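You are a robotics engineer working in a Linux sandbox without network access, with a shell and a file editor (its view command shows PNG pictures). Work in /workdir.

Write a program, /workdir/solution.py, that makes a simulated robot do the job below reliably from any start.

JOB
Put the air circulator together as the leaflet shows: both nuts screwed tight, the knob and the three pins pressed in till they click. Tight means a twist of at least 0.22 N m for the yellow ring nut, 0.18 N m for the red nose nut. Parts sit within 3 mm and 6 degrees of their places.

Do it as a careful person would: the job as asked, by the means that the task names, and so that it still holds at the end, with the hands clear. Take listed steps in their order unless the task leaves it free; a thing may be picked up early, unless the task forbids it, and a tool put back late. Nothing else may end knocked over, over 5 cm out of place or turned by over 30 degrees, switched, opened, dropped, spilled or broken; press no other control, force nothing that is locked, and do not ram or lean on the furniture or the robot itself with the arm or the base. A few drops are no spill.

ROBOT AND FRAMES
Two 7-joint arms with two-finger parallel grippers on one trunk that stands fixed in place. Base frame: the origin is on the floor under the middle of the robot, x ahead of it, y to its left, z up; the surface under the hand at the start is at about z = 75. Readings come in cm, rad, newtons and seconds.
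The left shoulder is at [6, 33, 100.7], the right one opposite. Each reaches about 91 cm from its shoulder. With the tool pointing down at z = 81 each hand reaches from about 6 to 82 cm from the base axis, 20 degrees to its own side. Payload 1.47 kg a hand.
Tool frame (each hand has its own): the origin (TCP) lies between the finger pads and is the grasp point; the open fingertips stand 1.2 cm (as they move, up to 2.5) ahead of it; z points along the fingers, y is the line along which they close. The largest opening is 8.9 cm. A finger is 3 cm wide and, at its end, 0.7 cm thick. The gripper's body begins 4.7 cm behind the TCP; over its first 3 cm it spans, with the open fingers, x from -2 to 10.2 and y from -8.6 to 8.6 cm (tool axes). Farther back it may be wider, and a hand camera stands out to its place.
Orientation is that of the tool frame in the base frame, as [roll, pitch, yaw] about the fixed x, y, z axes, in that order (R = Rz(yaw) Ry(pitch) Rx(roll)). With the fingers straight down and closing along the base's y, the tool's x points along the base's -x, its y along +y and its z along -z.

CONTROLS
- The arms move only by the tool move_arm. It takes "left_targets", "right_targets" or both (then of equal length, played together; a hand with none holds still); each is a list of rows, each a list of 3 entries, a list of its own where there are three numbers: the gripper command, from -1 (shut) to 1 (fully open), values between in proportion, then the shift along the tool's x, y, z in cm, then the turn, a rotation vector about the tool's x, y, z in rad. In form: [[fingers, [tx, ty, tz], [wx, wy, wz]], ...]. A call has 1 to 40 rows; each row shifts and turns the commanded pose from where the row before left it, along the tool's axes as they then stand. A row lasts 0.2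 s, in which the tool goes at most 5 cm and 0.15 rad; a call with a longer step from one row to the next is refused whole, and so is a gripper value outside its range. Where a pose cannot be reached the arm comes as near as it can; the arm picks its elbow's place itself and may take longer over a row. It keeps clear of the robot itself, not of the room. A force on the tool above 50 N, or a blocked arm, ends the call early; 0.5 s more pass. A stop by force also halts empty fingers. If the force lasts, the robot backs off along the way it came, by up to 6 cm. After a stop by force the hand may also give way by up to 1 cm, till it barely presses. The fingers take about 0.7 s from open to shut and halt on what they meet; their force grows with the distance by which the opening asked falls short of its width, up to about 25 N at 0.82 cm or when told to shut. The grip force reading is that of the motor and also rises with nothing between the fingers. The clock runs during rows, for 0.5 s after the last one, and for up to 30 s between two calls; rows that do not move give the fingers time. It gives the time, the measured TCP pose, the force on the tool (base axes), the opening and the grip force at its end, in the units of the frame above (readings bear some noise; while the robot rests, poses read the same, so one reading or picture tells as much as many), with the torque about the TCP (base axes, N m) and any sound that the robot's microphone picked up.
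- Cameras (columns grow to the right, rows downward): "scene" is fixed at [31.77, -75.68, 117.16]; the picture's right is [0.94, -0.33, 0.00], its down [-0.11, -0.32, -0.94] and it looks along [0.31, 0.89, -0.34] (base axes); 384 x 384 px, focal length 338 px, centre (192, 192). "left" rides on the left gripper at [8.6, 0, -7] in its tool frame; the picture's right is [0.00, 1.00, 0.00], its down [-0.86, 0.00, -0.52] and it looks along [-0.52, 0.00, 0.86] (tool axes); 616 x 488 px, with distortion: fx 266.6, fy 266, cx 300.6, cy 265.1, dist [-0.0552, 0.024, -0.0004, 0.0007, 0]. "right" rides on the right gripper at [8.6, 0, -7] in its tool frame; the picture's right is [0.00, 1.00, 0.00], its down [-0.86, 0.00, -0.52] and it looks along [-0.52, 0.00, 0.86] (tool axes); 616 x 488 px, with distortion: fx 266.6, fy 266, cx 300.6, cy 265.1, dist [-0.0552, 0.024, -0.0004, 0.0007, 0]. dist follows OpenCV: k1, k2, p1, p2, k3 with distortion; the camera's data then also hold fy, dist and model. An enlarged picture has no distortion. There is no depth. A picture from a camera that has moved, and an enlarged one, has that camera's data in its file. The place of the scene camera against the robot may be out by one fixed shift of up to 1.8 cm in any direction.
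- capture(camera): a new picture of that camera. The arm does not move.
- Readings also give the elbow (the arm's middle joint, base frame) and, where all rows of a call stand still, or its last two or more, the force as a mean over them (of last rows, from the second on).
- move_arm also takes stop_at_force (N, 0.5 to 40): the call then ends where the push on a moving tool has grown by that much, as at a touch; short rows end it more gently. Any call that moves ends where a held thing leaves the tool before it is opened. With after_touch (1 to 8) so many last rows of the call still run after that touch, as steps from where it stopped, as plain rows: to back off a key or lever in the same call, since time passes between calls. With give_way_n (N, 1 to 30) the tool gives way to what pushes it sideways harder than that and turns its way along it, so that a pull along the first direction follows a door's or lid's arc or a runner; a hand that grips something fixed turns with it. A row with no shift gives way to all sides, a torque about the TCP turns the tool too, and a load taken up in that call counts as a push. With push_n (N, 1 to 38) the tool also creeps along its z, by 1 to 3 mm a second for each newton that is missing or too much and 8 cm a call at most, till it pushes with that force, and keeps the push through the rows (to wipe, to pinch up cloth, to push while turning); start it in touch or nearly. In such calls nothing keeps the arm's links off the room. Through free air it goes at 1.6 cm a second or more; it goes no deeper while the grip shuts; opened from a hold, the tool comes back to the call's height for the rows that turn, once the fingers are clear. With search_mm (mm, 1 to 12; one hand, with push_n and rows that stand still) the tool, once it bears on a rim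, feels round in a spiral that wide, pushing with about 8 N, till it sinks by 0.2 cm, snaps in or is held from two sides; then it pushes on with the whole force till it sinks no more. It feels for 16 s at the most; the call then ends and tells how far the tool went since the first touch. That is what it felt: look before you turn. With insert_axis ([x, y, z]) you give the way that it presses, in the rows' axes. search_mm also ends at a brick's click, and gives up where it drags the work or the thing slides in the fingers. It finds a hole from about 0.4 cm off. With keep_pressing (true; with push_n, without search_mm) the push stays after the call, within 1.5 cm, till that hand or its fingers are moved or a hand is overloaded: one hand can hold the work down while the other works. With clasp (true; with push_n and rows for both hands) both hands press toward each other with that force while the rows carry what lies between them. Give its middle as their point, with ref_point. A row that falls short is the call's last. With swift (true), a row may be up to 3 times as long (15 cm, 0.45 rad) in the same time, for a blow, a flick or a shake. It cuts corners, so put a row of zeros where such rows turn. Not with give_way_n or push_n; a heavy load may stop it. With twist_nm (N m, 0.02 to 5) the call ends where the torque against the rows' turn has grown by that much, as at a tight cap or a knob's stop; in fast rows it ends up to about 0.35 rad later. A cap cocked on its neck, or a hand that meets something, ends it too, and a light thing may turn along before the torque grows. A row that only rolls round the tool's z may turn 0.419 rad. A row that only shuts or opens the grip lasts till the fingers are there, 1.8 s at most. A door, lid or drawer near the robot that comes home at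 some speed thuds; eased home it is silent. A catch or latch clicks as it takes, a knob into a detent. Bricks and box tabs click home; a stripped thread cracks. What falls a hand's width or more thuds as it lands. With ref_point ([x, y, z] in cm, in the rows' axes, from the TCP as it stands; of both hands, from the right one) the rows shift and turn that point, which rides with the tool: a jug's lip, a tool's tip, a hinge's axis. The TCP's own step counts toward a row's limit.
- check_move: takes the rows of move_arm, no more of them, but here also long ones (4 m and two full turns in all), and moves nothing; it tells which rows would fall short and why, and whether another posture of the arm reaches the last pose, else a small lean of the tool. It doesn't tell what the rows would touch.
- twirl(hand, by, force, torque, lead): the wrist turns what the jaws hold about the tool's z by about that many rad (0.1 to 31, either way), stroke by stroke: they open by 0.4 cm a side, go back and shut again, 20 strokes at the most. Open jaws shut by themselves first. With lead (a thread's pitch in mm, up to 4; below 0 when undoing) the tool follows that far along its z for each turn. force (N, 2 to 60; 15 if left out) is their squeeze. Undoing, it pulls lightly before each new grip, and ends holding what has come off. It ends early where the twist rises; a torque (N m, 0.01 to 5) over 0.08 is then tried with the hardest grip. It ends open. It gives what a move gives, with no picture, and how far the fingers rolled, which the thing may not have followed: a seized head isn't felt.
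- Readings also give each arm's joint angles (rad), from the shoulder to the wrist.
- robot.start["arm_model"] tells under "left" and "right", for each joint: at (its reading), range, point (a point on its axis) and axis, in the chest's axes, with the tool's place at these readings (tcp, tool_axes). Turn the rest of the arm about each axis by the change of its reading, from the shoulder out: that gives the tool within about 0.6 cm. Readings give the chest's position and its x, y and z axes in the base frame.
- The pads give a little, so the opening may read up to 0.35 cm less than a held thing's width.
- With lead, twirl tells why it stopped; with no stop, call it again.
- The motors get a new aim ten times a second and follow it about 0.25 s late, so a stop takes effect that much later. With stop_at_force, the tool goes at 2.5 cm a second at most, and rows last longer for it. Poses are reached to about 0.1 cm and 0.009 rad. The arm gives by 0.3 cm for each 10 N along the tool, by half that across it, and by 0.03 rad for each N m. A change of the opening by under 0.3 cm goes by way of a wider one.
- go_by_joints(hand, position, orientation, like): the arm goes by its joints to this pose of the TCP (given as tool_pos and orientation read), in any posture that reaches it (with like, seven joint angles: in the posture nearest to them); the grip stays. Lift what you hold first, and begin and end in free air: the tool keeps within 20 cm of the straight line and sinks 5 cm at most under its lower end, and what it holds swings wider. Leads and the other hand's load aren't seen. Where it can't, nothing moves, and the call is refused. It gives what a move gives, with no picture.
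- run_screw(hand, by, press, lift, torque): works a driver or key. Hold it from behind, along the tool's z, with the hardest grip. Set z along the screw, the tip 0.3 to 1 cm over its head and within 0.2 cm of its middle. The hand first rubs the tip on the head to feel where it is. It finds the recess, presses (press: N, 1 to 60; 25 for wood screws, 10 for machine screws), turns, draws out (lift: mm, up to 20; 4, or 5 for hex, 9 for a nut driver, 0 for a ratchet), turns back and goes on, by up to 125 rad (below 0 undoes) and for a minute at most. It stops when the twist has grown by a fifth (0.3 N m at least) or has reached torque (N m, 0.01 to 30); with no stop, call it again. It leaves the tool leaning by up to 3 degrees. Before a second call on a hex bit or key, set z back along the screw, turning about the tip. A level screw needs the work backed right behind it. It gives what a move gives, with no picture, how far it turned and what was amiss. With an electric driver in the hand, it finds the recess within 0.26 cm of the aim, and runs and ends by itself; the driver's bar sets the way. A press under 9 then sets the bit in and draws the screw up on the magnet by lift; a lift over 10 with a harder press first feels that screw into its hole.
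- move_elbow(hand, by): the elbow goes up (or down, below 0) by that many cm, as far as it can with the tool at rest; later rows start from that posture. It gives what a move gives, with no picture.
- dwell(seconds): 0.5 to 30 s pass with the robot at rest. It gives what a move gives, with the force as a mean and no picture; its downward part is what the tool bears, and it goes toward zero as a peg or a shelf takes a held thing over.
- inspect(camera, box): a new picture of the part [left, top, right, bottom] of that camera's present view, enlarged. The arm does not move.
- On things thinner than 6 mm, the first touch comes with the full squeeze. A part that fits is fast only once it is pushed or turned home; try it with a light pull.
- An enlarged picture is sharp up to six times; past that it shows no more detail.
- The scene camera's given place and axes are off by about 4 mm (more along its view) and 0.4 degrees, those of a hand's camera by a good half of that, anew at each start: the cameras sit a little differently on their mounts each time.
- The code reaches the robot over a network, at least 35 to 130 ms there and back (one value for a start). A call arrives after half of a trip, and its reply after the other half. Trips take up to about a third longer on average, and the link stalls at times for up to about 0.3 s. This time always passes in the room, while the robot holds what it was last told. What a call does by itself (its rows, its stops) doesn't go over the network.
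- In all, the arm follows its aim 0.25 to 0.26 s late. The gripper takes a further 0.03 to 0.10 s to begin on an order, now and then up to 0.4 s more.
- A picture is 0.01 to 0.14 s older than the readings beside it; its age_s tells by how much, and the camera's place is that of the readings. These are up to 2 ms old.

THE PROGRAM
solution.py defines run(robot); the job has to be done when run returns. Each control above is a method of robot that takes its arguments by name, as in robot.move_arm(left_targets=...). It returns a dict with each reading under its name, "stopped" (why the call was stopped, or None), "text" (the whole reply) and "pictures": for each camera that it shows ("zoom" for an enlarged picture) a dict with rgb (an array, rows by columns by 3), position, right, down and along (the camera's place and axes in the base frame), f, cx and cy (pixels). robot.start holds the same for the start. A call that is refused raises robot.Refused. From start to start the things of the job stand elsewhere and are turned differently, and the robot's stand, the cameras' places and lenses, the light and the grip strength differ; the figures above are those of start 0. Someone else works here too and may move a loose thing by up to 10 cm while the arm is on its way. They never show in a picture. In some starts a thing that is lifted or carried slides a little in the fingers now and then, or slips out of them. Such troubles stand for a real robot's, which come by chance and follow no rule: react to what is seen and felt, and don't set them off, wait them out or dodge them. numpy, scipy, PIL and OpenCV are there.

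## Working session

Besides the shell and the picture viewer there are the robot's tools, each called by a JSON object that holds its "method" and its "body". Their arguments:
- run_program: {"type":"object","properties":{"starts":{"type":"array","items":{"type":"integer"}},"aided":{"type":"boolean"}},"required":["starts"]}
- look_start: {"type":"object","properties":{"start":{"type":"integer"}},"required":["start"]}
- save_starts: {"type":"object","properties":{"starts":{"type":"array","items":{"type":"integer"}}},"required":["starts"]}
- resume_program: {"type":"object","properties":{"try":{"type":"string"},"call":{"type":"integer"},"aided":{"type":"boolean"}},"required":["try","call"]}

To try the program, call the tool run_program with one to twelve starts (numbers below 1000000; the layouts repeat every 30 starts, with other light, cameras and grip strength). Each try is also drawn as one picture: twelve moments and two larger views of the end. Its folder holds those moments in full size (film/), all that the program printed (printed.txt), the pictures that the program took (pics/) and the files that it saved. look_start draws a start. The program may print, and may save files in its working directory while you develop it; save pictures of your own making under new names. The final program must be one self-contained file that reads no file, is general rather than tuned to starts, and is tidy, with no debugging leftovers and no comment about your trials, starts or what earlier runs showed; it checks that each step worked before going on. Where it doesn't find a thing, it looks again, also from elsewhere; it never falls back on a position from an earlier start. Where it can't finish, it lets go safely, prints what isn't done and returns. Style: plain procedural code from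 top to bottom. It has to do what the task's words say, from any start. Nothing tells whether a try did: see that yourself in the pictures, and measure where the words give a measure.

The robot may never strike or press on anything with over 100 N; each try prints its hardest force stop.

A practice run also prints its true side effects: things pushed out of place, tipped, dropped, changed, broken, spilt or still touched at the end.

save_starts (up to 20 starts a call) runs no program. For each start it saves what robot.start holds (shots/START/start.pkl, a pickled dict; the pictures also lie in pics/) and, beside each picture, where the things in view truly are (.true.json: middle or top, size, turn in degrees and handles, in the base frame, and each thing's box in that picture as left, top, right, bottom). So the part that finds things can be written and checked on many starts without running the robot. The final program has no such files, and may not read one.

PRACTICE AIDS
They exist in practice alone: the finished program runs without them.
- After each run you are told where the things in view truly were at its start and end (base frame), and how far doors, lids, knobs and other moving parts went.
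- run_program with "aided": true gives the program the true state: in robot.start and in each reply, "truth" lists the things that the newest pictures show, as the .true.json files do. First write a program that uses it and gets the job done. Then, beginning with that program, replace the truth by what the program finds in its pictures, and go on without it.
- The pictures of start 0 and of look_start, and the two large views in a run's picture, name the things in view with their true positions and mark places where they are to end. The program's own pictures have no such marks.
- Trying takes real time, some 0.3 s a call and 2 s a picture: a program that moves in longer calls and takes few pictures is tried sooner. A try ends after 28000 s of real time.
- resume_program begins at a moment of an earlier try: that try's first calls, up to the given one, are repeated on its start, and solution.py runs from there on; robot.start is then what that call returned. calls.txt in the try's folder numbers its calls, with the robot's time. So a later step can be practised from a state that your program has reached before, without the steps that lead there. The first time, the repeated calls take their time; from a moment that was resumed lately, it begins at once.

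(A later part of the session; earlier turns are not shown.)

```bash
cd /workdir && sed -n 1,420p dev/main.py
```

```text
"""Puts the air circulator together in the order of its leaflet.

The hand cameras chart the table by colour; wire models fitted to the edges in close pictures then give each pose.
For every part a hand and a grip are chosen that suit both the place where it lies and its seat. The part is measured
again in the hand, fitted by touch, and looked at once it is let go.

Lengths are in cm. A pose is a pair (position, rotation matrix). A part has its origin in the middle of its foot and
its z along its axis; a guard has an ear on its x. The base has its origin under the shaft and its knob towards -x.
"""
import cv2
import numpy as np
from numpy.linalg import norm
from scipy.linalg import block_diag
from scipy.ndimage import gaussian_filter
from scipy.spatial.transform import Rotation

SIDES = {'left': 1, 'right': -1}
ZERO = np.zeros(3)
UP = np.array([0., 0., 1.])
UPRIGHT = np.eye(3)
FLIP = np.diag([1., -1., -1.])
BOARD_THICKNESS = 0.9
EARS = [10.07 * np.array([np.cos(a), np.sin(a), 0]) for a in np.radians([120, 0, -120])]
STEM = np.array([-12.17, 0, 0])

# size, height: bounding cylinder. width, band: thickness and heights of what the fingers take, rim: its distance from
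# the axis. floors: heights for the fingertips. seat: height of the foot over what carries it. entry, hover: heights
# over the seat of the first contact and of free air. push, searches: force (N) and search widths (mm) of the presses
# that help it home. thread, twist: way down and final twist (N m) of a nut.
PARTS = {
    'knob': dict(size=1.4, height=1.75, width=2.7, band=(0, 1.5), floors=(0.3, 0.6),
                 seat=2.0, entry=1.15, hover=2.8, push=24, searches=[4], snaps=True),
    'rear guard': dict(size=11.3, height=4.55, width=0.45, band=(3.2, 4.55), floors=(3.3,), rim=8.82,
                       seat=9.0, entry=1.6, hover=8.2, searches=[], slack=0.48),
    'ring nut': dict(size=2.3, height=1.4, width=4.45, band=(0, 1.35), floors=(0.2,),
                     seat=10.0, entry=0.6, hover=7.2, push=8, searches=[4], thread=0.7, twist=0.33),
    'impeller': dict(size=7.6, height=2.95, width=3.65, band=(1.5, 2.95), floors=(1.75,),
                     seat=11.2, entry=4.3, hover=6.0, push=8, searches=[0, 4]),
    'nose nut': dict(size=1.5, height=1.9, width=2.9, band=(0, 1.45), floors=(0.3, 0.6),
                     seat=14.9, entry=0.6, hover=2.3, push=8, searches=[4], thread=0.7, twist=0.3),
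    'front guard': dict(size=11.3, height=5.45, width=4.35, band=(3.9, 5.35), floors=(4.1,),
                        seat=4.2, entry=0.4, hover=2.5, push=8, searches=[4]),
    'pin': dict(size=0.8, height=2.6, width=1.58, band=(1.06, 2.45), floors=(0.2, 0.7, 1.25, 1.6),
                seat=-0.42, entry=1.15, hover=3.0, push=18, searches=[4], snaps=True),
}
STEPS = [(name, 0) for name in PARTS] + [('pin', 1), ('pin', 2)]
GUARDS = ('rear guard', 'front guard')

# The small parts, with their colours (the knob is merely bright) and the leans in which they may be put down.
SMALL = {'knob': (None, (0.5, np.pi / 2, np.pi)), 'ring nut': ('yellow', (0.5, np.pi / 2, np.pi)),
         'nose nut': ('red', (0.5, np.pi / 2, np.pi)), 'pin': ('orange', (np.pi / 2,))}

# What the hands must miss on the fan, as upright tubes: x, y, inner radius, outer radius, top.
TUBES = {
    'base': [(0, 0, 0, 10, 0.8), (0, 0, 0, 4.2, 9.4), (0, 0, 0, 1.2, 11.2), (0, 0, 0, 0.35, 15.5), (0, -5, 0, 2.2, 8),
             (0, 5, 0, 2.2, 8), (-11.7, 0, 0, 3.2, 2), (-13.6, -1.95, 0, 1.5, 2), (-13.6, 1.95, 0, 1.5, 2)],
    'knob': [(0, 0, 0, 1.4, 1.75)],
    'rear guard': [(0, 0, 6, 9.05, 4.55)] + [(x, y, 0, 1.2, 4.55) for x, y, _ in EARS],
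    'ring nut': [(0, 0, 0, 2.3, 1.4)],
    'impeller': [(0, 0, 0, 7.6, 1.6), (0, 0, 0, 1.9, 3)],
    'nose nut': [(0, 0, 0, 1.5, 1.9)],
    'front guard': [(0, 0, 0, r, z) for r, z in ((9.05, 1.15), (8.8, 1.7), (8.4, 2.3), (7.8, 3), (7.1, 4), (2.2, 5.5))]
                   + [(x, y, 0, 1.15, 0.72) for x, y, _ in EARS],
    'pin': [(0, 0, 0, 0.8, 2.6)],
}

# Tones (log red/green, log blue/green, brightness) relative to the green of the board.
COLOURS = {
    'green': [(0, 0, 0), (0, 0, -0.2)],
    'wood': [(0.44, -0.16, 0.02), (0.41, -0.14, 0.09), (0.47, -0.2, -0.15)],
    'rack': [(0.35, -0.16, 0.19)],
    'floor': [(0.27, 0.03, 0.15)],
    'pale': [(0.2, 0.14, 0.27), (0.2, 0.14, 0.1)],
    'black': [(0.2, 0.13, -0.12), (0.19, 0.12, -0.45)],
    'blue': [(-0.17, 0.41, 0.06), (0.05, 0.31, 0.19), (-0.17, 0.41, -0.2)],
    'red': [(0.94, 0, -0.15), (0.78, 0.08, 0.09), (0.58, 0.12, 0.2), (0.7, -0.02, 0)],
    'orange': [(0.72, -0.6, -0.1), (0.66, -0.43, 0.04), (0.58, -0.25, 0.13)],
    'yellow': [(0.4, -0.77, 0), (0.38, -0.52, 0.15), (0.32, -0.36, 0.24)],
}
CELL = 0.25
GRID = np.stack(np.meshgrid(np.arange(25, 110, CELL), np.arange(-80, 80, CELL), indexing='ij'), -1)
SCAN = np.linspace(-1, 1, 41)
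SPINS = np.radians(np.arange(0, 360, 15))
AIM_ERROR = 0.08
LONGEST_STRETCH = 64.3
UPRIGHT_REACH = 68

# Poses of the left hand as x, y, z, azimuth, lean; the right hand mirrors them.
REST = (36, 42, 108, -0.6, 0.8)
REST_POSTURE = [-0.1, -1.05, -0.5, 2.65, 0.3, 1.0, -1.1]
SURVEY = [(50, 32, 105, 0, 0.56), (48, 8, 104, -0.1, 0.8)]
SECOND_SURVEY = [(60, 24, 104, -1.05, 0.52), (52, 4, 104, 0.87, 0.44)]

world = {}


# ---------------------------------------------------------------- geometry

def unit(v):
    return v / (norm(v, axis=-1, keepdims=True) + 1e-9)


def turn(v):
    v = np.asarray(v, float)
    return Rotation.from_rotvec(v.reshape(-1, 3)).as_matrix().reshape(v.shape + (3,))


def yawed(angle):
    return turn(np.multiply.outer(angle, UP))


def rotvec(R):
    return Rotation.from_matrix(R).as_rotvec()


def wrap(angle):
    return (angle + np.pi) % (2 * np.pi) - np.pi


def tilt(R):
    return np.arccos(np.clip(R[2, 2], -1, 1))


def heading(R):
    return np.arctan2(R[1, 0], R[0, 0])


def leaning(azimuth, lean):
    """Tool orientation with the camera towards the azimuth and the fingers leaning that way from straight down."""
    return yawed(azimuth) @ turn(np.multiply.outer(lean, [0, -1, 0])) @ FLIP


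def carry(pose, point):
    return pose[0] + (pose[1] @ np.asarray(point, float)[..., None])[..., 0]


def compose(a, b):
    return carry(a, b[0]), a[1] @ b[1]


def inverse(pose):
    return -pose[1].T @ pose[0], pose[1].T


def raised(pose, by):
    return pose[0] + by * UP, pose[1]


def cell(points):
    index = np.round((np.asarray(points)[..., :2] - GRID[0, 0]) / CELL).astype(int)
    return tuple(np.clip(index[..., k], 0, GRID.shape[k] - 1) for k in (0, 1))


# ---------------------------------------------------------------- wire models: rows of a point and its tangent

def line(a, b, count):
    a, b = np.array(a, float), np.array(b, float)
    return np.c_[np.linspace(a, b, count), np.tile(unit(b - a), (count, 1))]


def circle(radius, z, count, x=0, y=0):
    a = np.arange(count) * 2 * np.pi / count
    return np.c_[x + radius * np.cos(a), y + radius * np.sin(a), 0 * a + z, -np.sin(a), np.cos(a), 0 * a]


def ear_circles(radius, z, count):
    return [circle(radius, z, count, x, y) for x, y, _ in EARS]


def mouth(outer, inner):
    return [circle(outer, 0, 42), circle(inner, outer - inner, 18)]


def lathe(*profile):
    return np.vstack([circle(radius, z, 48)[:, :3] for radius, z in profile])


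FINGER = np.vstack([line([1.1, 4.44, 1.13], [-1.1, 4.45, 1.13], 14), line([-1.3, 4.37, 0.93], [-1.3, 4.36, -2.07], 14),
                    line([1.52, 4.69, 1.03], [1.52, 5.04, 1.03], 10), line([1.45, 5.2, 0.93], [1.45, 5.2, 0.23], 6),
                    line([1, 5.6, -0.07], [1, 5.64, -2.07], 14)])
TONGUE = np.array([(x, side * y, z) for side in (-1, 1) for x, y, z in (
    (-14.8, 2.9, 0.1), (-14.55, 3.14, 0.1), (-9.5, 3.14, 0.1), (-14.8, 2.9, 1.7), (-14.55, 3.14, 1.7),
    (-9.5, 3.14, 1.7), (-14.55, 2.9, 1.95), (-9.5, 2.9, 1.95))])

# lines, under: edges seen from above and from below. solids: convex bodies, the nearest first, with the number of
# points on each outline.
MODELS = {
    'fingers': dict(middle=0, lines=[FINGER * [1, 1, -1, 1, 1, -1], FINGER * [1, -1, -1, 1, -1, -1]]),
    'base': dict(middle=4, lines=[circle(4.1, 8.9, 40), circle(0.72, 11.2, 40)],
                 solids=[(TONGUE, 70), (lathe((9.98, 0.1), (9.98, 0.8)), 70)]),
    'collar': dict(middle=11.2, lines=[circle(0.7, 11.2, 60)]),
    'knob': dict(middle=0.9, lines=[circle(1.2, 1.72, 30)], under=mouth(0.49, 0.31),
                 solids=[(lathe((1.35, 0), (1.35, 1.5), (1.2, 1.72)), 70)]),
    'rear guard': dict(middle=2, lines=[circle(9.02, 4.55, 80), circle(8.62, 4.55, 40), circle(1.44, 0.28, 30),
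                                        circle(2.99, 0.28, 40), circle(4.21, 0.28, 30)]
                       + ear_circles(1.16, 4.54, 20) + ear_circles(0.33, 4.54, 12)),
    'ring nut': dict(middle=0.7, lines=[circle(1.43, 1.39, 40)], under=mouth(1.55, 1.42),
                     solids=[(lathe((2.27, -0.05), (2.27, 1.33)), 70)]),
    'impeller': dict(middle=3, lines=[circle(1.89, 2.92, 60), circle(0.4, 2.95, 30)]),
    'nose nut': dict(middle=1, lines=[circle(1.1, 1.88, 30)], under=mouth(0.56, 0.43),
                     solids=[(lathe((1.46, -0.05), (1.46, 1.4), (1.1, 1.88)), 70)]),
    'front guard': dict(middle=2, lines=[circle(7.03, 3.25, 30)] + ear_circles(1.12, 0.72, 20)
                        + ear_circles(0.44, 0.72, 12),
                        solids=[(lathe((2.19, 3.9), (2.19, 5.39)), 50), (lathe((9.02, 0.4), (9.02, 1.1)), 80)]),
    'pin': dict(middle=1.85, lines=[circle(0.7, 2.57, 20)],
                solids=[(lathe((0.78, 1.12), (0.78, 2.42), (0.7, 2.57)), 60),
                        (lathe((0.17, 0), (0.3, 0.4), (0.3, 1.05)), 30)]),
}
MODELS.update({name + ' mouth': dict(middle=0, lines=[], under=model.get('under', [])) for name, model in MODELS.items()})


# ---------------------------------------------------------------- the robot and its shape

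def call(control, **arguments):
    try:
        reply = getattr(world['robot'], control)(**arguments)
    except world['robot'].Refused as refusal:
        return {'stopped': f'refused: {refusal}'}
    if 'left_tool_pos' in reply:
        world['readings'] = reply
    world['clicks'] += 'heard: snap' in reply['text']
    return reply


def reading(hand, name):
    return np.array(world['readings'][f'{hand}_{name}'], float)


def tool(hand):
    return reading(hand, 'tool_pos'), Rotation.from_euler('xyz', reading(hand, 'orientation')).as_matrix()


def station(hand, x, y, z, azimuth, lean):
    return np.array([x, y * SIDES[hand], z], float), leaning(azimuth * SIDES[hand], lean)


def bearing(hand, points):
    way = points - world['shoulders'][hand]
    return np.arctan2(way[..., 1], way[..., 0])


def span(hand, points):
    return norm(points[..., :2] - world['shoulders'][hand][:2], axis=-1)


def nearest_hand(point):
    return min(SIDES, key=lambda hand: span(hand, point))


def stretch(hand, pose):
    """Distance from the shoulder to the wrist joint."""
    z = pose[1][..., 2]
    way = pose[0] - 24.7 * z - world['shoulders'][hand]
    return np.hypot((way * z).sum(-1), norm(np.cross(way, z), axis=-1) - 7.6)


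def swing_and_roll(hand, pose):
    """Splits an orientation into the swing of the fingers from straight down and the roll from the arm's bearing."""
    z = pose[1][..., 2]
    swing = unit(np.cross(z, UP)) * np.arccos(np.clip(-z[..., 2:], -1, 1))
    plumb = turn(-swing) @ pose[1]
    return swing, wrap(np.arctan2(plumb[..., 1, 0], plumb[..., 0, 0]) - bearing(hand, pose[0]))


def fingertip(width):
    """How far the fingertips stand ahead of the TCP at this opening."""
    return np.sqrt(5.5 ** 2 - (width / 2 - 0.9) ** 2) - 2.974


def knuckle(width):
    return np.array([0, 5.2 + 0.36 * width, 1.9 * fingertip(width) - 9])


def gripper(width):
    """Balls (x, y, z, radius) in the tool frame that cover the hand, its camera and the wrist."""
    half, end = width / 2, fingertip(width)
    side = [(x, half + y, end - back, 0) for x in np.linspace(-1.5, 1.5, 5)
            for y, back in ((0, 0), (0.7, 0), (0, 1), (1.2, 1.2), (1.2, 3))]
    side += [(*point, 1.3) for point in np.linspace([0, half + 1.2, end - 4], knuckle(width) - [0, 0.7, 0], 3)]
    side += [(0.4, 3, -7.3, 2.9), (0, 2, -12, 4.1)]
    middle = [(0.4, 0, -7.3, 2.9), (-4, 0, -9, 2.3), (-4, 0, -11, 2.3), (9.2, 0, -8.2, 2.8), (6, 0, -11, 2.2),
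              (0, 0, -17, 5), (0, 0, -25, 6.5)]
    return np.vstack([side, np.array(side) * [1, -1, 1, 1], middle])


def arm(hand, poses, balls):
    """Middles and radii of the balls at each of the poses, with two more for the forearm."""
    p, R = poses
    wrist = p - 24.7 * R[..., 2]
    forearm = wrist[..., None, :] + unit(world['shoulders'][hand] - wrist)[..., None, :] * [[8], [18]]
    middles = p[..., None, :] + balls[:, :3] @ np.swapaxes(R, -1, -2)
    return np.concatenate([middles, forearm], -2).astype(np.float32), np.r_[balls[:, 3], 6.5, 6].astype(np.float32)


# ---------------------------------------------------------------- what stands in the way

def fan_tubes(base):
    for name, pose in [('base', (ZERO, UPRIGHT))] + world['fitted']:
        for x, y, inner, outer, top in TUBES[name]:
            x, y, top = carry(compose(base, pose), (x, y, top))
            yield x, y, inner, outer, top


def obstacles(points):
    """Yields for each obstacle its level distance from the points and the height of its top."""
    tubes = [(p[0], p[1], 0, PARTS[name]['size'], p[2] + PARTS[name]['height']) for name, p in world['loose']]
    for x, y, inner, outer, top in np.float32(tubes + list(fan_tubes(world['base']))):
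        r = np.hypot(points[..., 0] - x, points[..., 1] - y)
        yield np.maximum(np.maximum(inner - r, r - outer), 0), top
    cells = cell(points)
    for distance, height in world['areas']:
        yield distance[cells], world['level'] + height


def awkwardness(hand, poses, balls, lift=0):
    """A cost for each tool pose; infinite where the arm would touch something or can't reach it, also when lifted."""
    longest = np.maximum(stretch(hand, poses), stretch(hand, raised(poses, lift)))
    roll = abs(swing_and_roll(hand, poses)[1])
    resting = station(next(other for other in SIDES if other != hand), *REST)[0]
    apart = np.minimum(*[norm(poses[0] - back * poses[1][..., 2] - resting, axis=-1) for back in (5, 22)])
    possible = (longest < LONGEST_STRETCH) & (stretch(hand, poses) > 24) & (roll < 2.5) & (apart > 20)
    possible &= poses[1][..., 2, 2] < -0.4
    cost = np.where(possible, 0.015 * np.maximum(longest - 57, 0) ** 2 + 0.08 * roll ** 2, np.inf)
    points, radii = arm(hand, (poses[0][possible], poses[1][possible]), balls)
    for distance, top in obstacles(points):
        gap = (np.hypot(distance, np.maximum(points[..., 2] - top, 0)) - radii).min(-1)
        cost[possible] += np.where(gap > 0.08, 1.2 * np.exp(-abs(gap) / 0.6), np.inf)
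    return cost


def headroom(hand, poses, balls):
    """How far each pose has to be raised to pass over everything with room to spare."""
    points, radii = arm(hand, poses, balls)
    bottoms = points[..., 2] - radii
    lift = (world['level'] + 6.5 - bottoms).max(-1)
    for distance, top in obstacles(points):
        lift = np.maximum(lift, np.where(distance < radii + 2, top + 2 - bottoms, -99).max(-1))
    return lift


# ---------------------------------------------------------------- moving

def play(hand, steps, **options):
    rows = [[world['fingers'][hand], np.asarray(shift).tolist(), np.asarray(spin).tolist()] for shift, spin in steps]
    return call('move_arm', **{hand + '_targets': rows}, **options)


def set_fingers(hand, width):
    world['fingers'][hand] = float(np.clip(width / 8.9 * 2 - 1, -1, 1))


def work_fingers(hand, width):
    set_fingers(hand, width)
    play(hand, [(ZERO, ZERO)])


def holds(hand, width):
    return max(width - 0.45, 0.2) < reading(hand, 'grip_width') < width + 0.45


def glide(hand, poses, step=4., **options):
    """Moves the tool in straight lines through the poses; tells whether nothing stopped it."""
    p, R = tool(hand)
    steps = []
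    for q, Q in poses:
        spin = rotvec(R.T @ Q)
        count = int(max(norm(q - p) / step, norm(spin) / 0.145)) + 1
        for _ in range(count):
            steps.append((R.T @ (q - p) / count, spin / count))
            R = R @ turn(spin / count)
        p = q
    return not any(play(hand, steps[first:first + 40], **options)['stopped'] for first in range(0, len(steps), 40))


def feel(hand, shift, force):
    """Moves slowly by the shift; tells whether the tool got there without meeting that force."""
    p, R = tool(hand)
    return glide(hand, [(p + shift, R)], step=0.4, stop_at_force=force)


def settle(hand, goal, point=ZERO, within=0.05):
    """Corrects the tool until this point of its frame is where the goal wants it."""
    for _ in range(7):
        miss = carry(goal, point) - carry(tool(hand), point)
        if norm(miss[:2]) < within and abs(miss[2]) < 0.12 and norm(rotvec(goal[1].T @ tool(hand)[1])) < 0.012:
            return True
        if not glide(hand, [goal], step=0.5, stop_at_force=5):
            return False
    return norm(carry(goal, point) - carry(tool(hand), point)) < 0.3


def route(hand, goal, balls):
    """Poses from here to the goal: straight up, over everything in the way, and straight down."""
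    here = tool(hand)
    (swing, roll), (last_swing, last_roll) = swing_and_roll(hand, here), swing_and_roll(hand, goal)
    wrist = SIDES[hand] * reading(hand, 'joint angles')[6]
    roll = wrist + wrap(roll - wrist)
    turning = abs(last_roll - roll) + norm(last_swing - swing)
    if norm(goal[0][:2] - here[0][:2]) < 0.6 and turning < 0.06:
        return [goal]
    share = np.linspace(0, 1, int(max(norm(goal[0] - here[0]) / 3, turning / 0.12)) + 2)
    p = here[0] + np.outer(share, goal[0] - here[0])
    R = turn(swing + np.outer(share, last_swing - swing)) @ leaning(
        bearing(hand, p) + roll + share * (last_roll - roll), 0)
    for _ in range(3):
        excess = np.maximum(stretch(hand, (p, R)) - LONGEST_STRETCH, 0)[1:-1, None]
        p[1:-1, :2] += excess * unit(world['shoulders'][hand][:2] - p[1:-1, :2])
        needed = p[:, 2] + np.maximum(headroom(hand, (p, R), balls), 0)
        p[:, 2] = (needed - 1.5 * np.maximum(abs(np.subtract.outer(range(len(p)), range(len(p)))) - 1, 0)).max(1)
        p[[0, -1], 2] = needed[[0, -1]]
    return list(zip(p, R)) + [goal]


def travel(hand, goal, load=()):
    """Takes the hand, with the balls of its load, through free air to the goal; tells whether it arrived."""
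    balls = np.vstack([gripper(max(reading(hand, 'grip_width'), 4.45 * (world['fingers'][hand] + 1))), *load])
    for attempt in range(4):
        if attempt == 2 and glide(hand, route(hand, station(hand, *REST), balls)):
            take_rest_posture(hand)
        if not glide(hand, route(hand, goal, balls)):
```

```bash
cd /workdir && sed -n 420,880p dev/main.py
```

```text
        if not glide(hand, route(hand, goal, balls)):
            return False
        if norm(tool(hand)[0] - goal[0]) < 0.6 and norm(rotvec(goal[1].T @ tool(hand)[1])) < 0.05:
            return True
    return False


def take_rest_posture(hand):
    p, R = station(hand, *REST)
    call('go_by_joints', hand=hand, position=p.tolist(), orientation=Rotation.from_matrix(R).as_euler('xyz').tolist(),
         like=REST_POSTURE)


def park(*hands):
    for hand in hands:
        rest = station(hand, *REST)
        if norm(tool(hand)[0] - rest[0]) > 1:
            travel(hand, rest)
        if abs(reading(hand, 'joint angles')[0] - REST_POSTURE[0]) > 0.45:
            take_rest_posture(hand)
        if reading(hand, 'grip_width') < 8.5:
            work_fingers(hand, 8.9)


def make_way(hand):
    park(*[other for other in SIDES if other != hand])


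# ---------------------------------------------------------------- pictures

def tones(rgb):
    logs = np.log(rgb.astype(np.float32) + 8)
    return np.stack([logs[..., 0] - logs[..., 1], logs[..., 2] - logs[..., 1], 0.4 * logs.mean(-1)], -1)


def sample(image, pixels):
    pixels = pixels.astype(np.float32)
    return cv2.remap(image, pixels[..., 0], pixels[..., 1], cv2.INTER_LINEAR, borderMode=cv2.BORDER_REPLICATE)


def project(view, points):
    rays = (points - view['eye']) @ view['axes'].T @ view['lens'].T
    return rays[..., :2] / np.maximum(rays[..., 2:], 0.1)


def cover(mask, view, points):
    cv2.fillConvexPoly(mask, cv2.convexHull(np.round(project(view, points)).astype(np.int32)), 1)


def make_view(hand, picture):
    """A picture without distortion, with its camera and a mask of what the hand hides."""
    lens = np.array([[picture['f'], 0, picture['cx'] - 0.5],
                     [0, picture.get('fy', picture['f']), picture['cy'] - 0.5], [0, 0, 1]])
    rgb = cv2.undistort(picture['rgb'], lens, np.array(picture['dist'])) if 'dist' in picture else picture['rgb']
    pose = tool(hand)
    view = dict(hand=hand, tool=pose, rgb=rgb, tones=tones(rgb), lens=lens, hidden=np.zeros(rgb.shape[:2], np.uint8),
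                eye=picture['position'] + pose[1] @ world['mount error'][hand],
                axes=Rotation.from_matrix([picture['right'], picture['down'], picture['along']]).as_matrix())
    width = reading(hand, 'grip_width')
    half, end = width / 2, fingertip(width)
    far = 1.5 if world['fingers'][hand] == -1 else -1.6
    finger = np.array([(x, y, z) for x, y in ((1.6, half), (far, half), (1.6, half + 1.4), (-1.6, half + 1.4))
                       for z in (end + 0.1, end - 4)] + [knuckle(width) + [1, 0.5, 0.5]])
    body = [(x, y, -4.7) for x in (-2, 3.6) for y in (-7, 7)]
    for points in (finger, finger * [1, -1, 1], body):
        cover(view['hidden'], view, carry(pose, points))
    return view


def wide_view(hand):
    return make_view(hand, call('capture', camera=hand)['pictures'][hand])


def close_view(hand, point, radius):
    """An enlarged picture of the ball of this radius around the point."""
    camera = world['cameras'][hand]
    local = carry(inverse(tool(hand)), point)
    half = radius * camera['lens'][0, 0] / ((local - camera['eye']) @ camera['axes'][2]) * np.array([1.26, 1])
    size = np.array(camera['size'])
    half = np.clip(half, size / 12, size / 2)
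    middle = np.clip(project(camera, local), half, size - half)
    box = np.round(np.r_[middle - half, middle + half]).astype(int).tolist()
    return make_view(hand, call('inspect', camera=hand, box=box)['pictures']['zoom'])


def look_from_two_sides(point, distance, *balls):
    """For each ball (middle, radius), enlarged pictures from two directions that meet at the point."""
    hand = nearest_hand(point)
    camera = world['cameras'][hand]
    sight = unit(camera['axes'][2] - 0.15 * camera['axes'][1])
    azimuth, lean = np.mgrid[-1.25:1.3:0.25, 0:1.1:0.15].reshape(2, -1)
    R = leaning(bearing(hand, point) + azimuth, lean)
    p = point - R @ (camera['eye'] + distance * sight)
    ray = [(*camera['eye'] + (distance - short) * sight, 0) for short in (10, 14)]
    sights = R @ sight
    cost = awkwardness(hand, (p, R), np.vstack([gripper(8.9) + [0, 0, 0, 1], ray]))
    cost += 4 * np.maximum(np.arccos(-sights[:, 2]) - 0.4, 0)
    pairs = np.add.outer(cost, cost) + 6 * abs(np.arccos(np.clip(sights @ sights.T, -1, 1)) - 0.65)
    pairs += 0.3 * world['chance'].random(pairs.shape)
    views = [[] for _ in balls]
    if np.isfinite(pairs.min()):
        make_way(hand)
        set_fingers(hand, 8.9)
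        for k in np.unravel_index(pairs.argmin(), pairs.shape):
            if travel(hand, (p[k], R[k])):
                for found, ball in zip(views, balls):
                    found.append(close_view(hand, *ball))
    return views


# ---------------------------------------------------------------- fitting a model to the edges in pictures

def silhouette(points, view, count):
    pixels = project(view, points)
    hull = cv2.convexHull(pixels.astype(np.float32), returnPoints=False)[:, 0]
    hull = np.r_[hull, hull[0]]
    way = np.r_[0, np.cumsum(norm(np.diff(pixels[hull], axis=0), axis=1))]
    before, at, after = (np.stack([np.interp((np.arange(count) / count + ahead) % 1 * way[-1], way, points[hull, k])
                                   for k in range(3)], 1) for ahead in (-0.01, 0, 0.01))
    return np.c_[at, unit(after - before)]


def outline(model, pose, view):
    """The model's edges that this view should show."""
    edges = [np.zeros((0, 6))]
    above = (view['eye'] - pose[0]) @ pose[1][:, 2]
    for lines in model['lines'] if above > model['middle'] + 1 else model.get('under', []) if above < -1 else []:
        edges.append(np.c_[carry(pose, lines[:, :3]), lines[:, 3:] @ pose[1].T])
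    behind = np.zeros_like(view['hidden'])
    for points, count in model.get('solids', []):
        rim = silhouette(carry(pose, points), view, count)
        edges.append(rim[sample(behind, project(view, rim[None, :, :3]))[0] == 0])
        cover(behind, view, rim[:, :3])
    edges = np.vstack(edges)
    pixels = project(view, edges[:, :3])
    inside = (pixels > 3).all(1) & (pixels < np.array(behind.shape[::-1]) - 4).all(1)
    return edges[inside][view['hidden'][tuple(pixels[inside].astype(int).T[::-1])] == 0]


def scan_edges(view, edges, pivot, reach):
    """Scans across each edge. Gives how a change of pose moves the edge, and the strength and place of what is met."""
    if len(edges) == 0:
        return np.zeros((0, 8)), np.zeros((0, len(SCAN))), np.zeros((0, len(SCAN)))
    points = edges[:, :3]
    pixels = project(view, points)
    tangent = unit(project(view, points + 0.01 * edges[:, 3:]) - pixels)
    normal = tangent[:, ::-1] * [1, -1]
    length = max(5, reach * view['lens'][0, 0] / np.median((points - view['eye']) @ view['axes'][2]))
    moves = list(np.eye(3)) + [np.cross(axis, points - pivot) for axis in np.eye(3)] + list(view['axes'][:2])
    slopes = np.stack([((project(view, points + move / 1000) - pixels) * normal).sum(1) for move in moves], 1)
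    blur = max(0.7, length / 25)
    image = cv2.GaussianBlur(view['tones'], (0, 0), blur)
    at = pixels[:, None] + length * SCAN[:, None] * normal[:, None]
    a, b, c, d = (sample(image, at + max(1.2, blur) * (i * normal + j * tangent)[:, None])
                  for j in (-1.5, 1.5) for i in (-1, 1))
    across, along = norm(b + d - a - c, axis=2) / 2, norm(c + d - a - b, axis=2) / 3
    before, after = np.roll(across, 1, 1), np.roll(across, -1, 1)
    peak = (across > before) & (across >= after) & (abs(SCAN) < 1)
    sharp = np.maximum(across - 1.5 * along, 0)
    place = SCAN + 0.025 * (after - before) / np.maximum(2 * across - before - after, 1e-6) * peak
    return slopes * 1000 / length, peak * sharp ** 2 / (sharp ** 2 + 0.035 ** 2), place


def best_step(slopes, strength, gone):
    """Searches at random for the change of pose that lays the most edges on lines in the pictures."""
    chance = np.random.default_rng(0)
    ridges = (strength[:, None] * np.exp(-(np.subtract.outer(SCAN, SCAN) / 0.11) ** 2)).max(2)
    step, width = 0 * gone, np.minimum(1, 0.35 / (np.sqrt((slopes ** 2).mean(0)) + 1e-6))
    for _ in range(4):
        tries = step + width * chance.normal(size=(1200, len(step)))
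        hits = ridges[np.arange(len(slopes)), np.clip(np.round(20 * (tries @ slopes.T + 1)).astype(int), 0, 40)]
        best = tries[np.argsort(0.5 * ((gone + tries) ** 2).sum(1) - 60 * hits.mean(1))[:15]]
        step, width = best[:4].mean(0), 0.7 * best.std(0) + 0.2 * width
    return step


def fit(name, pose, views, spread, reach):
    """Refines a pose, coarse to fine, and gives it with the share of edges that were found.

    spread tells how far the pose may be off along and about its own axes, reach how far an edge may be off.
    Where there are several views, they also tell how far the camera's aim is off.
    """
    model = MODELS[name]
    p, R = pose
    basis = block_diag(R, R, np.eye(2)) * np.r_[spread, [AIM_ERROR * (len(views) > 1)] * 2]
    gone = np.zeros(8)
    for reach in [r for r in reach / 1.8 ** np.arange(8) if r > 0.1] + [0.1, 0.1]:
        pivot = p + model['middle'] * R[:, 2]
        aimed = [dict(view, eye=view['eye'] - basis[6:] @ gone @ view['axes'][:2]) for view in views]
        scans = [scan_edges(view, outline(model, (p, R), view), pivot, reach) for view in aimed]
        if sum(len(scan[0]) for scan in scans) < 12:
            return pose, 0.
        slopes, strength, place = (np.vstack(column) for column in zip(*scans))
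        slopes = slopes @ basis
        step = best_step(slopes, strength, gone) if reach > 0.1 else 0 * gone
        for soft in (0.2, 0.15, 0.15):
            votes = strength * np.exp(-((place - (slopes @ step)[:, None]) / soft) ** 2 / 2)
            weighted = slopes.T * votes.max(1) * 40 / len(slopes) / soft ** 2
            step = np.linalg.solve(weighted @ slopes + np.eye(8),
                                   weighted @ place[np.arange(len(slopes)), votes.argmax(1)] - gone)
        gone += step
        R = turn(basis[3:6] @ step) @ R
        p = pivot + basis[:3] @ step - model['middle'] * R[:, 2]
    return (p, R), float((strength * np.exp(-(place / 0.35) ** 2)).max(1).mean())


def best_fit(name, middle, rotations, views, spread, reach):
    starts = [(middle - MODELS[name]['middle'] * R[:, 2], R) for R in rotations]
    return max((fit(name, start, views, spread, reach) for start in starts), key=lambda result: result[1])


def calibrate(hand, views):
    """Finds where the camera really sits from the open fingers, which are the same in all the views."""
    first = views[0]
    p, R = first['tool']
    camera = dict(eye=R.T @ (first['eye'] - p), axes=first['axes'] @ R, lens=first['lens'],
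                  size=first['hidden'].shape[::-1])
    fingers = dict(camera, tones=tones(np.percentile([view['rgb'] for view in views], 75, axis=0)),
                   hidden=np.zeros_like(first['hidden']))
    (shift, _), score = fit('fingers', (ZERO, FLIP), [fingers], [0.3, 0.3, 0.4, 0, 0, 0], 0.9)
    error = -shift if score > 0.5 else ZERO
    for view in views:
        view['eye'] = view['eye'] + view['tool'][1] @ error
    world['mount error'][hand] = error
    world['cameras'][hand] = dict(camera, eye=camera['eye'] + error)
    seen = np.vstack([view['tones'][:290:4, ::4].reshape(-1, 3) for view in views])
    greenish = seen[(seen[:, 0] < -0.14) & (seen[:, 1] < 0.05) & (seen[:, 2] > 1.55)]
    world['green'][hand] = np.median(greenish if len(greenish) else seen, 0)


# ---------------------------------------------------------------- charting the table by colour

def paint(view):
    """For each colour, the mask of the pixels that are nearest to one of its shades."""
    if 'paint' not in view:
        seen = cv2.GaussianBlur(view['tones'], (0, 0), 0.7) - world['green'][view['hand']]
        nearest = np.argmin([np.min([((seen - np.float32(shade)) ** 2).sum(-1) for shade in shades], 0)
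                             for shades in COLOURS.values()], 0)
        view['paint'] = {colour: nearest == k for k, colour in enumerate(COLOURS)}
    return view['paint']


def flatten(view, images, height):
    """The images of a view as they fall on a level plane over the board, with zeros where it shows nothing."""
    pixels = project(view, np.insert(GRID, 2, world['level'] + height, axis=2)).astype(np.float32)
    return np.array([cv2.remap(np.float32(image * (1 - view['hidden'])), pixels, None, cv2.INTER_NEAREST)
                     for image in images])


def chart(views, height):
    """For each colour, the share of the views that show it at each cell of a level plane over the board."""
    counts = sum(flatten(view, paint(view).values(), height) for view in views)
    return dict(zip(COLOURS, counts / np.maximum(counts.sum(0), 1)))


def disc(outer, inner=-1):
    cells = int(outer / CELL) + 1
    r = CELL * np.hypot(*np.mgrid[-cells:cells + 1, -cells:cells + 1])
    return ((r <= outer) & (r > inner)).astype(np.uint8)


def around(layer, outer, inner=-1):
    return cv2.filter2D(layer, -1, disc(outer, inner) / disc(outer, inner).sum())


def opened(mask, radius):
    return cv2.morphologyEx(mask.astype(np.uint8), cv2.MORPH_OPEN, disc(radius))


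def closed(mask, radius):
    return cv2.morphologyEx(mask.astype(np.uint8), cv2.MORPH_CLOSE, disc(radius))


def distance_from(mask):
    return CELL * cv2.distanceTransform((mask == 0).astype(np.uint8), cv2.DIST_L2, cv2.DIST_MASK_PRECISE)


def boxed(mask, count):
    """The rectangles around that many of the largest patches of the mask."""
    patches, _ = cv2.findContours(mask, cv2.RETR_EXTERNAL, cv2.CHAIN_APPROX_SIMPLE)
    filled = np.zeros_like(mask)
    for patch in sorted(patches, key=cv2.contourArea)[-count:]:
        cv2.fillConvexPoly(filled, np.round(cv2.boxPoints(cv2.minAreaRect(patch))).astype(np.int32), 1)
    return filled


def peaks(score, apart, count):
    """Up to that many points on the board where the score is highest, with their scores."""
    score, found = score.copy(), []
    while len(found) < count and score.max() > 0.15:
        near = norm(GRID - GRID[np.unravel_index(score.argmax(), score.shape)], axis=2) < apart
        weights = np.maximum(score - 0.8 * score.max(), 0) * near
        found.append((np.r_[np.tensordot(weights, GRID, 2) / weights.sum(), world['level']], score.max()))
        score[near] = 0
    return found


def chart_room(views):
    """Finds the board, the pin rack on it and the tall things beside it; tells whether there is a board."""
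    colours = chart(views, 0)
    mat = boxed(opened(colours['green'] > 0.3, 0.8), 1)
    if not mat.any():
        return False
    off_mat = distance_from(mat)
    table = GRID[..., 0] > GRID[mat > 0][:, 0].min() - 1.5
    tall = distance_from(closed(opened((colours['pale'] > 0.6) & (off_mat > 2) & table, 1.6), 8))
    colours = chart(views, 1.2)
    wooden = (colours['rack'] + colours['wood'] + colours['floor'] > 0.55) & (distance_from(1 - mat) > 0.5)
    rack = boxed(opened(closed(opened(wooden, 0.3), 0.6), 1), 3)
    world['mat'] = mat
    world['zone'] = (off_mat < 16) & table & (tall > 2.5)
    world['areas'] = [(0 * off_mat, -BOARD_THICKNESS), (np.maximum(off_mat - 1.3, 0), 0),
                      (distance_from(rack), 1.2), (np.maximum(tall - 0.7, 0), 22)]
    return True


def chart_base(views):
    """A rough pose of the base from its black foot and the tongue that carries the knob, or None."""
    black = chart(views, 0.7)['black']
    for point, _ in peaks((around(black, 9.5, 4) - around(black, 12, 10.5)) * world['zone'], 15, 1):
        yaws = np.radians(np.arange(-180, 180, 3))
        tongue = around(chart(views, 1.8)['black'], 2.6)[cell(point + yawed(yaws) @ STEM)]
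        return point, yawed(yaws[np.argmax(tongue + 0.15 * np.cos(yaws))])
    return None


def chart_parts(views):
    """Notes where the parts that are still to be fitted seem to lie, and gives all such places, likeliest first."""
    for view in views:
        for x, y, _, outer, top in fan_tubes(world['base']):
            cover(view['hidden'], view, lathe((outer + 0.3, top - 1.5), (outer + 0.3, top + 0.3)) + [x, y, 0])
    low, mid, high = (chart(views, height) for height in (0.7, 1.6, 4.8))
    scores = {
        'impeller': 1.5 * around(mid['blue'], 7),
        'rear guard': (around(high['pale'], 9.1, 8.4) + around(low['pale'], 3, 1.5)) / 2 - around(high['pale'], 12, 10),
        'front guard': (around(low['black'], 9.1, 8.2) - around(low['black'], 11, 9.6)
                        + around(high['pale'] + high['black'] / 2, 2) - around(high['pale'], 4.5, 3)) / 2,
        'ring nut': around(low['yellow'], 2.3, 1.4) - around(low['yellow'], 4.5, 3.2),
        'nose nut': around(mid['red'], 1.3) - around(mid['red'], 3.5, 2.6),
        'knob': np.maximum(*[around(at['pale'] + at['black'] / 2, 1.3) - 2.5 * around(at['pale'] + at['black'], 3.3, 2.4)
                             for at in (low, mid)]),
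        'pin': around(mid['orange'], 0.75) - around(mid['orange'] + mid['red'] + mid['yellow'], 2.2, 1.6),
    }
    free = world['zone'] & (norm(GRID - world['base'][0][:2], axis=2) > 7)
    world['loose'], places = [], {}
    for name, score in scores.items():
        wanted = [step[0] for step in world['to do']].count(name)
        if wanted:
            doubt = sum(norm(GRID - p[:2], axis=2) < PARTS[other]['size'] + 1 for other, p in world['loose'])
            places[name] = peaks(score * free / (1 + 2 * doubt), 2 * PARTS[name]['size'] + 0.3, wanted + 2)
            world['loose'] += [(name, point) for point, _ in places[name][:wanted]]
    return places


def locate(name, views, heights):
    """The points at these heights where all the views show a spot like this small part, likeliest first."""
    size, colour = PARTS[name]['size'] / CELL, SMALL[name][0]
    images = [paint(view)[colour] if colour else 4 * (view['tones'][..., 2] - world['green'][view['hand']][2])
              for view in views]
    spots, points = [], []
    for height in heights if views else []:
        layers = [flatten(view, [image], height)[0] for view, image in zip(views, images)]
        score = np.min([gaussian_filter(layer, 0.55 * size) - gaussian_filter(layer, 1.3 * size) for layer in layers], 0)
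        spots += [(point + height * UP, value) for point, value in peaks(1.5 * score, 3, 6)]
    for point, _ in sorted(spots, key=lambda spot: -spot[1]):
        if all(norm((point - other)[:2]) > 2 for other in points):
            points.append(point)
    return points


def survey(stations):
    """Wide pictures of each hand from its resting place and from these stations."""
    park(*SIDES)
    views = []
    for hand in SIDES:
        for place in stations:
            glide(hand, [station(hand, *place)])
            views.append(wide_view(hand))
        if stations:
            glide(hand, [station(hand, *REST)])
        views.append(wide_view(hand))
    return views


# ---------------------------------------------------------------- finding the fan and the parts

def fitted(name):
    return next((compose(world['base'], pose) for other, pose in world['fitted'] if other == name), None)


def view_fan(bare, *balls):
    """Pictures of the whole fan, and of each of the balls."""
    point, radius = ((-3.5, 0, 7), 14) if bare else ((0, 0, 13), 12.5)
    point = carry(world['base'], point)
    return look_from_two_sides(point, 2 * radius - 2, (point, radius), *balls)


def track_fan(views):
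    """Measures where the fan now stands, by its base or its uppermost guard; tells whether it was found."""
    base = world['base']
    guard = next((name for name in GUARDS[::-1] if fitted(name)), None)
    if guard:
        pose, score = fit(guard, fitted(guard), views, [0.5, 0.5, 0.05, 0.003, 0.003, 0.05], 1.2)
        p, R = compose(pose, compose(inverse(fitted(guard)), base))
    else:
        (p, R), score = best_fit('base', carry(base, 4 * UP), base[1] @ yawed([-0.08, 0, 0.08]), views,
                                 [0.6, 0.6, 0.3, 0, 0, 0.06], 1.4)
    if score < 0.42:
        return False
    if not world['fitted'] and abs(p[2] - world['level']) > 0.4:
        world['level'] = p[2]
    world['base'] = np.r_[p[:2], world['level']], yawed(heading(R))
    return True


def look_at_fan(*balls):
    """Finds the fan where it was, or else anew; gives pictures of it and of the balls, or None."""
    for attempt in range(3):
        if attempt == 2:
            world['base'] = chart_base(survey(SECOND_SURVEY)) or world['base']
        views = view_fan(not fitted('rear guard'), *balls)
        if track_fan(views[0]):
            return views
    return None


def levelled(name, pose):
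    """Stands a pose squarely on the board or the table where it is that close; else spins it so its y is level."""
    p, R = pose
    for level in (world['level'], world['level'] - BOARD_THICKNESS):
        if abs(p[2] - level) < 0.35 and tilt(R) < 0.1:
            return np.r_[p[:2], level], yawed(heading(R))
    return pose if name in GUARDS else (p, yawed(np.arctan2(R[1, 2], R[0, 2])) @ turn([0, tilt(R), 0]))


def right_way_round(name, pose, views):
    """The pose, turned end for end if the mouth of the part's bore shows at the other end."""
    turned = carry(pose, sum(PARTS[name]['band']) * UP), pose[1] @ FLIP
    own, other = (fit(name + ' mouth', end, views, [0.15, 0.15, 0.15, 0.03, 0.03, 0], 0.4)[1] for end in (pose, turned))
    return fit(name, turned, views, [0.2, 0.2, 0.2, 0.05, 0.05, 0], 0.5)[0] if other > max(own, 0.45) else pose


def measure_part(name, middle):
    """The pose of the part whose middle is about here, upright or not, or None."""
    size = PARTS[name]['size']
    views, = look_from_two_sides(middle, 19 + 0.9 * size, (middle, max(size, 1.5) + 2))
    spread = [0.6, 0.6, 0.4, 0.04, 0.04, 0.07] if name in GUARDS else [0.6, 0.6, 0.6, 0.15, 0.15, 0]
    rotations = yawed(np.radians(np.arange(-60, 60, 10))) if name in GUARDS else [UPRIGHT]
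    pose, score = best_fit(name, middle, rotations, views, spread, 1.4)
    if name not in GUARDS and (score < 0.55 or tilt(pose[1]) > 0.1):
        rotations, middles = [UPRIGHT, *yawed(SPINS[::4]) @ turn([0, 0.4, 0])], [middle]
        if name in SMALL:
            rotations += [*yawed(SPINS[::2]) @ turn([0, np.pi / 2, 0])]
            spots = locate(name, views, middle[2] - world['level'] + np.arange(-2.5, 2, 0.4))
            middles += sorted(spots, key=lambda spot: norm(spot - middle))[:1]
        results = [best_fit(name, start, rotations, views, spread, 1.4) for start in middles]
        pose, score = max(results + [(pose, score)], key=lambda result: result[1])
    return levelled(name, right_way_round(name, pose, views)) if score > 0.45 else None


def places_on_board(name, near, attempt, stations):
```

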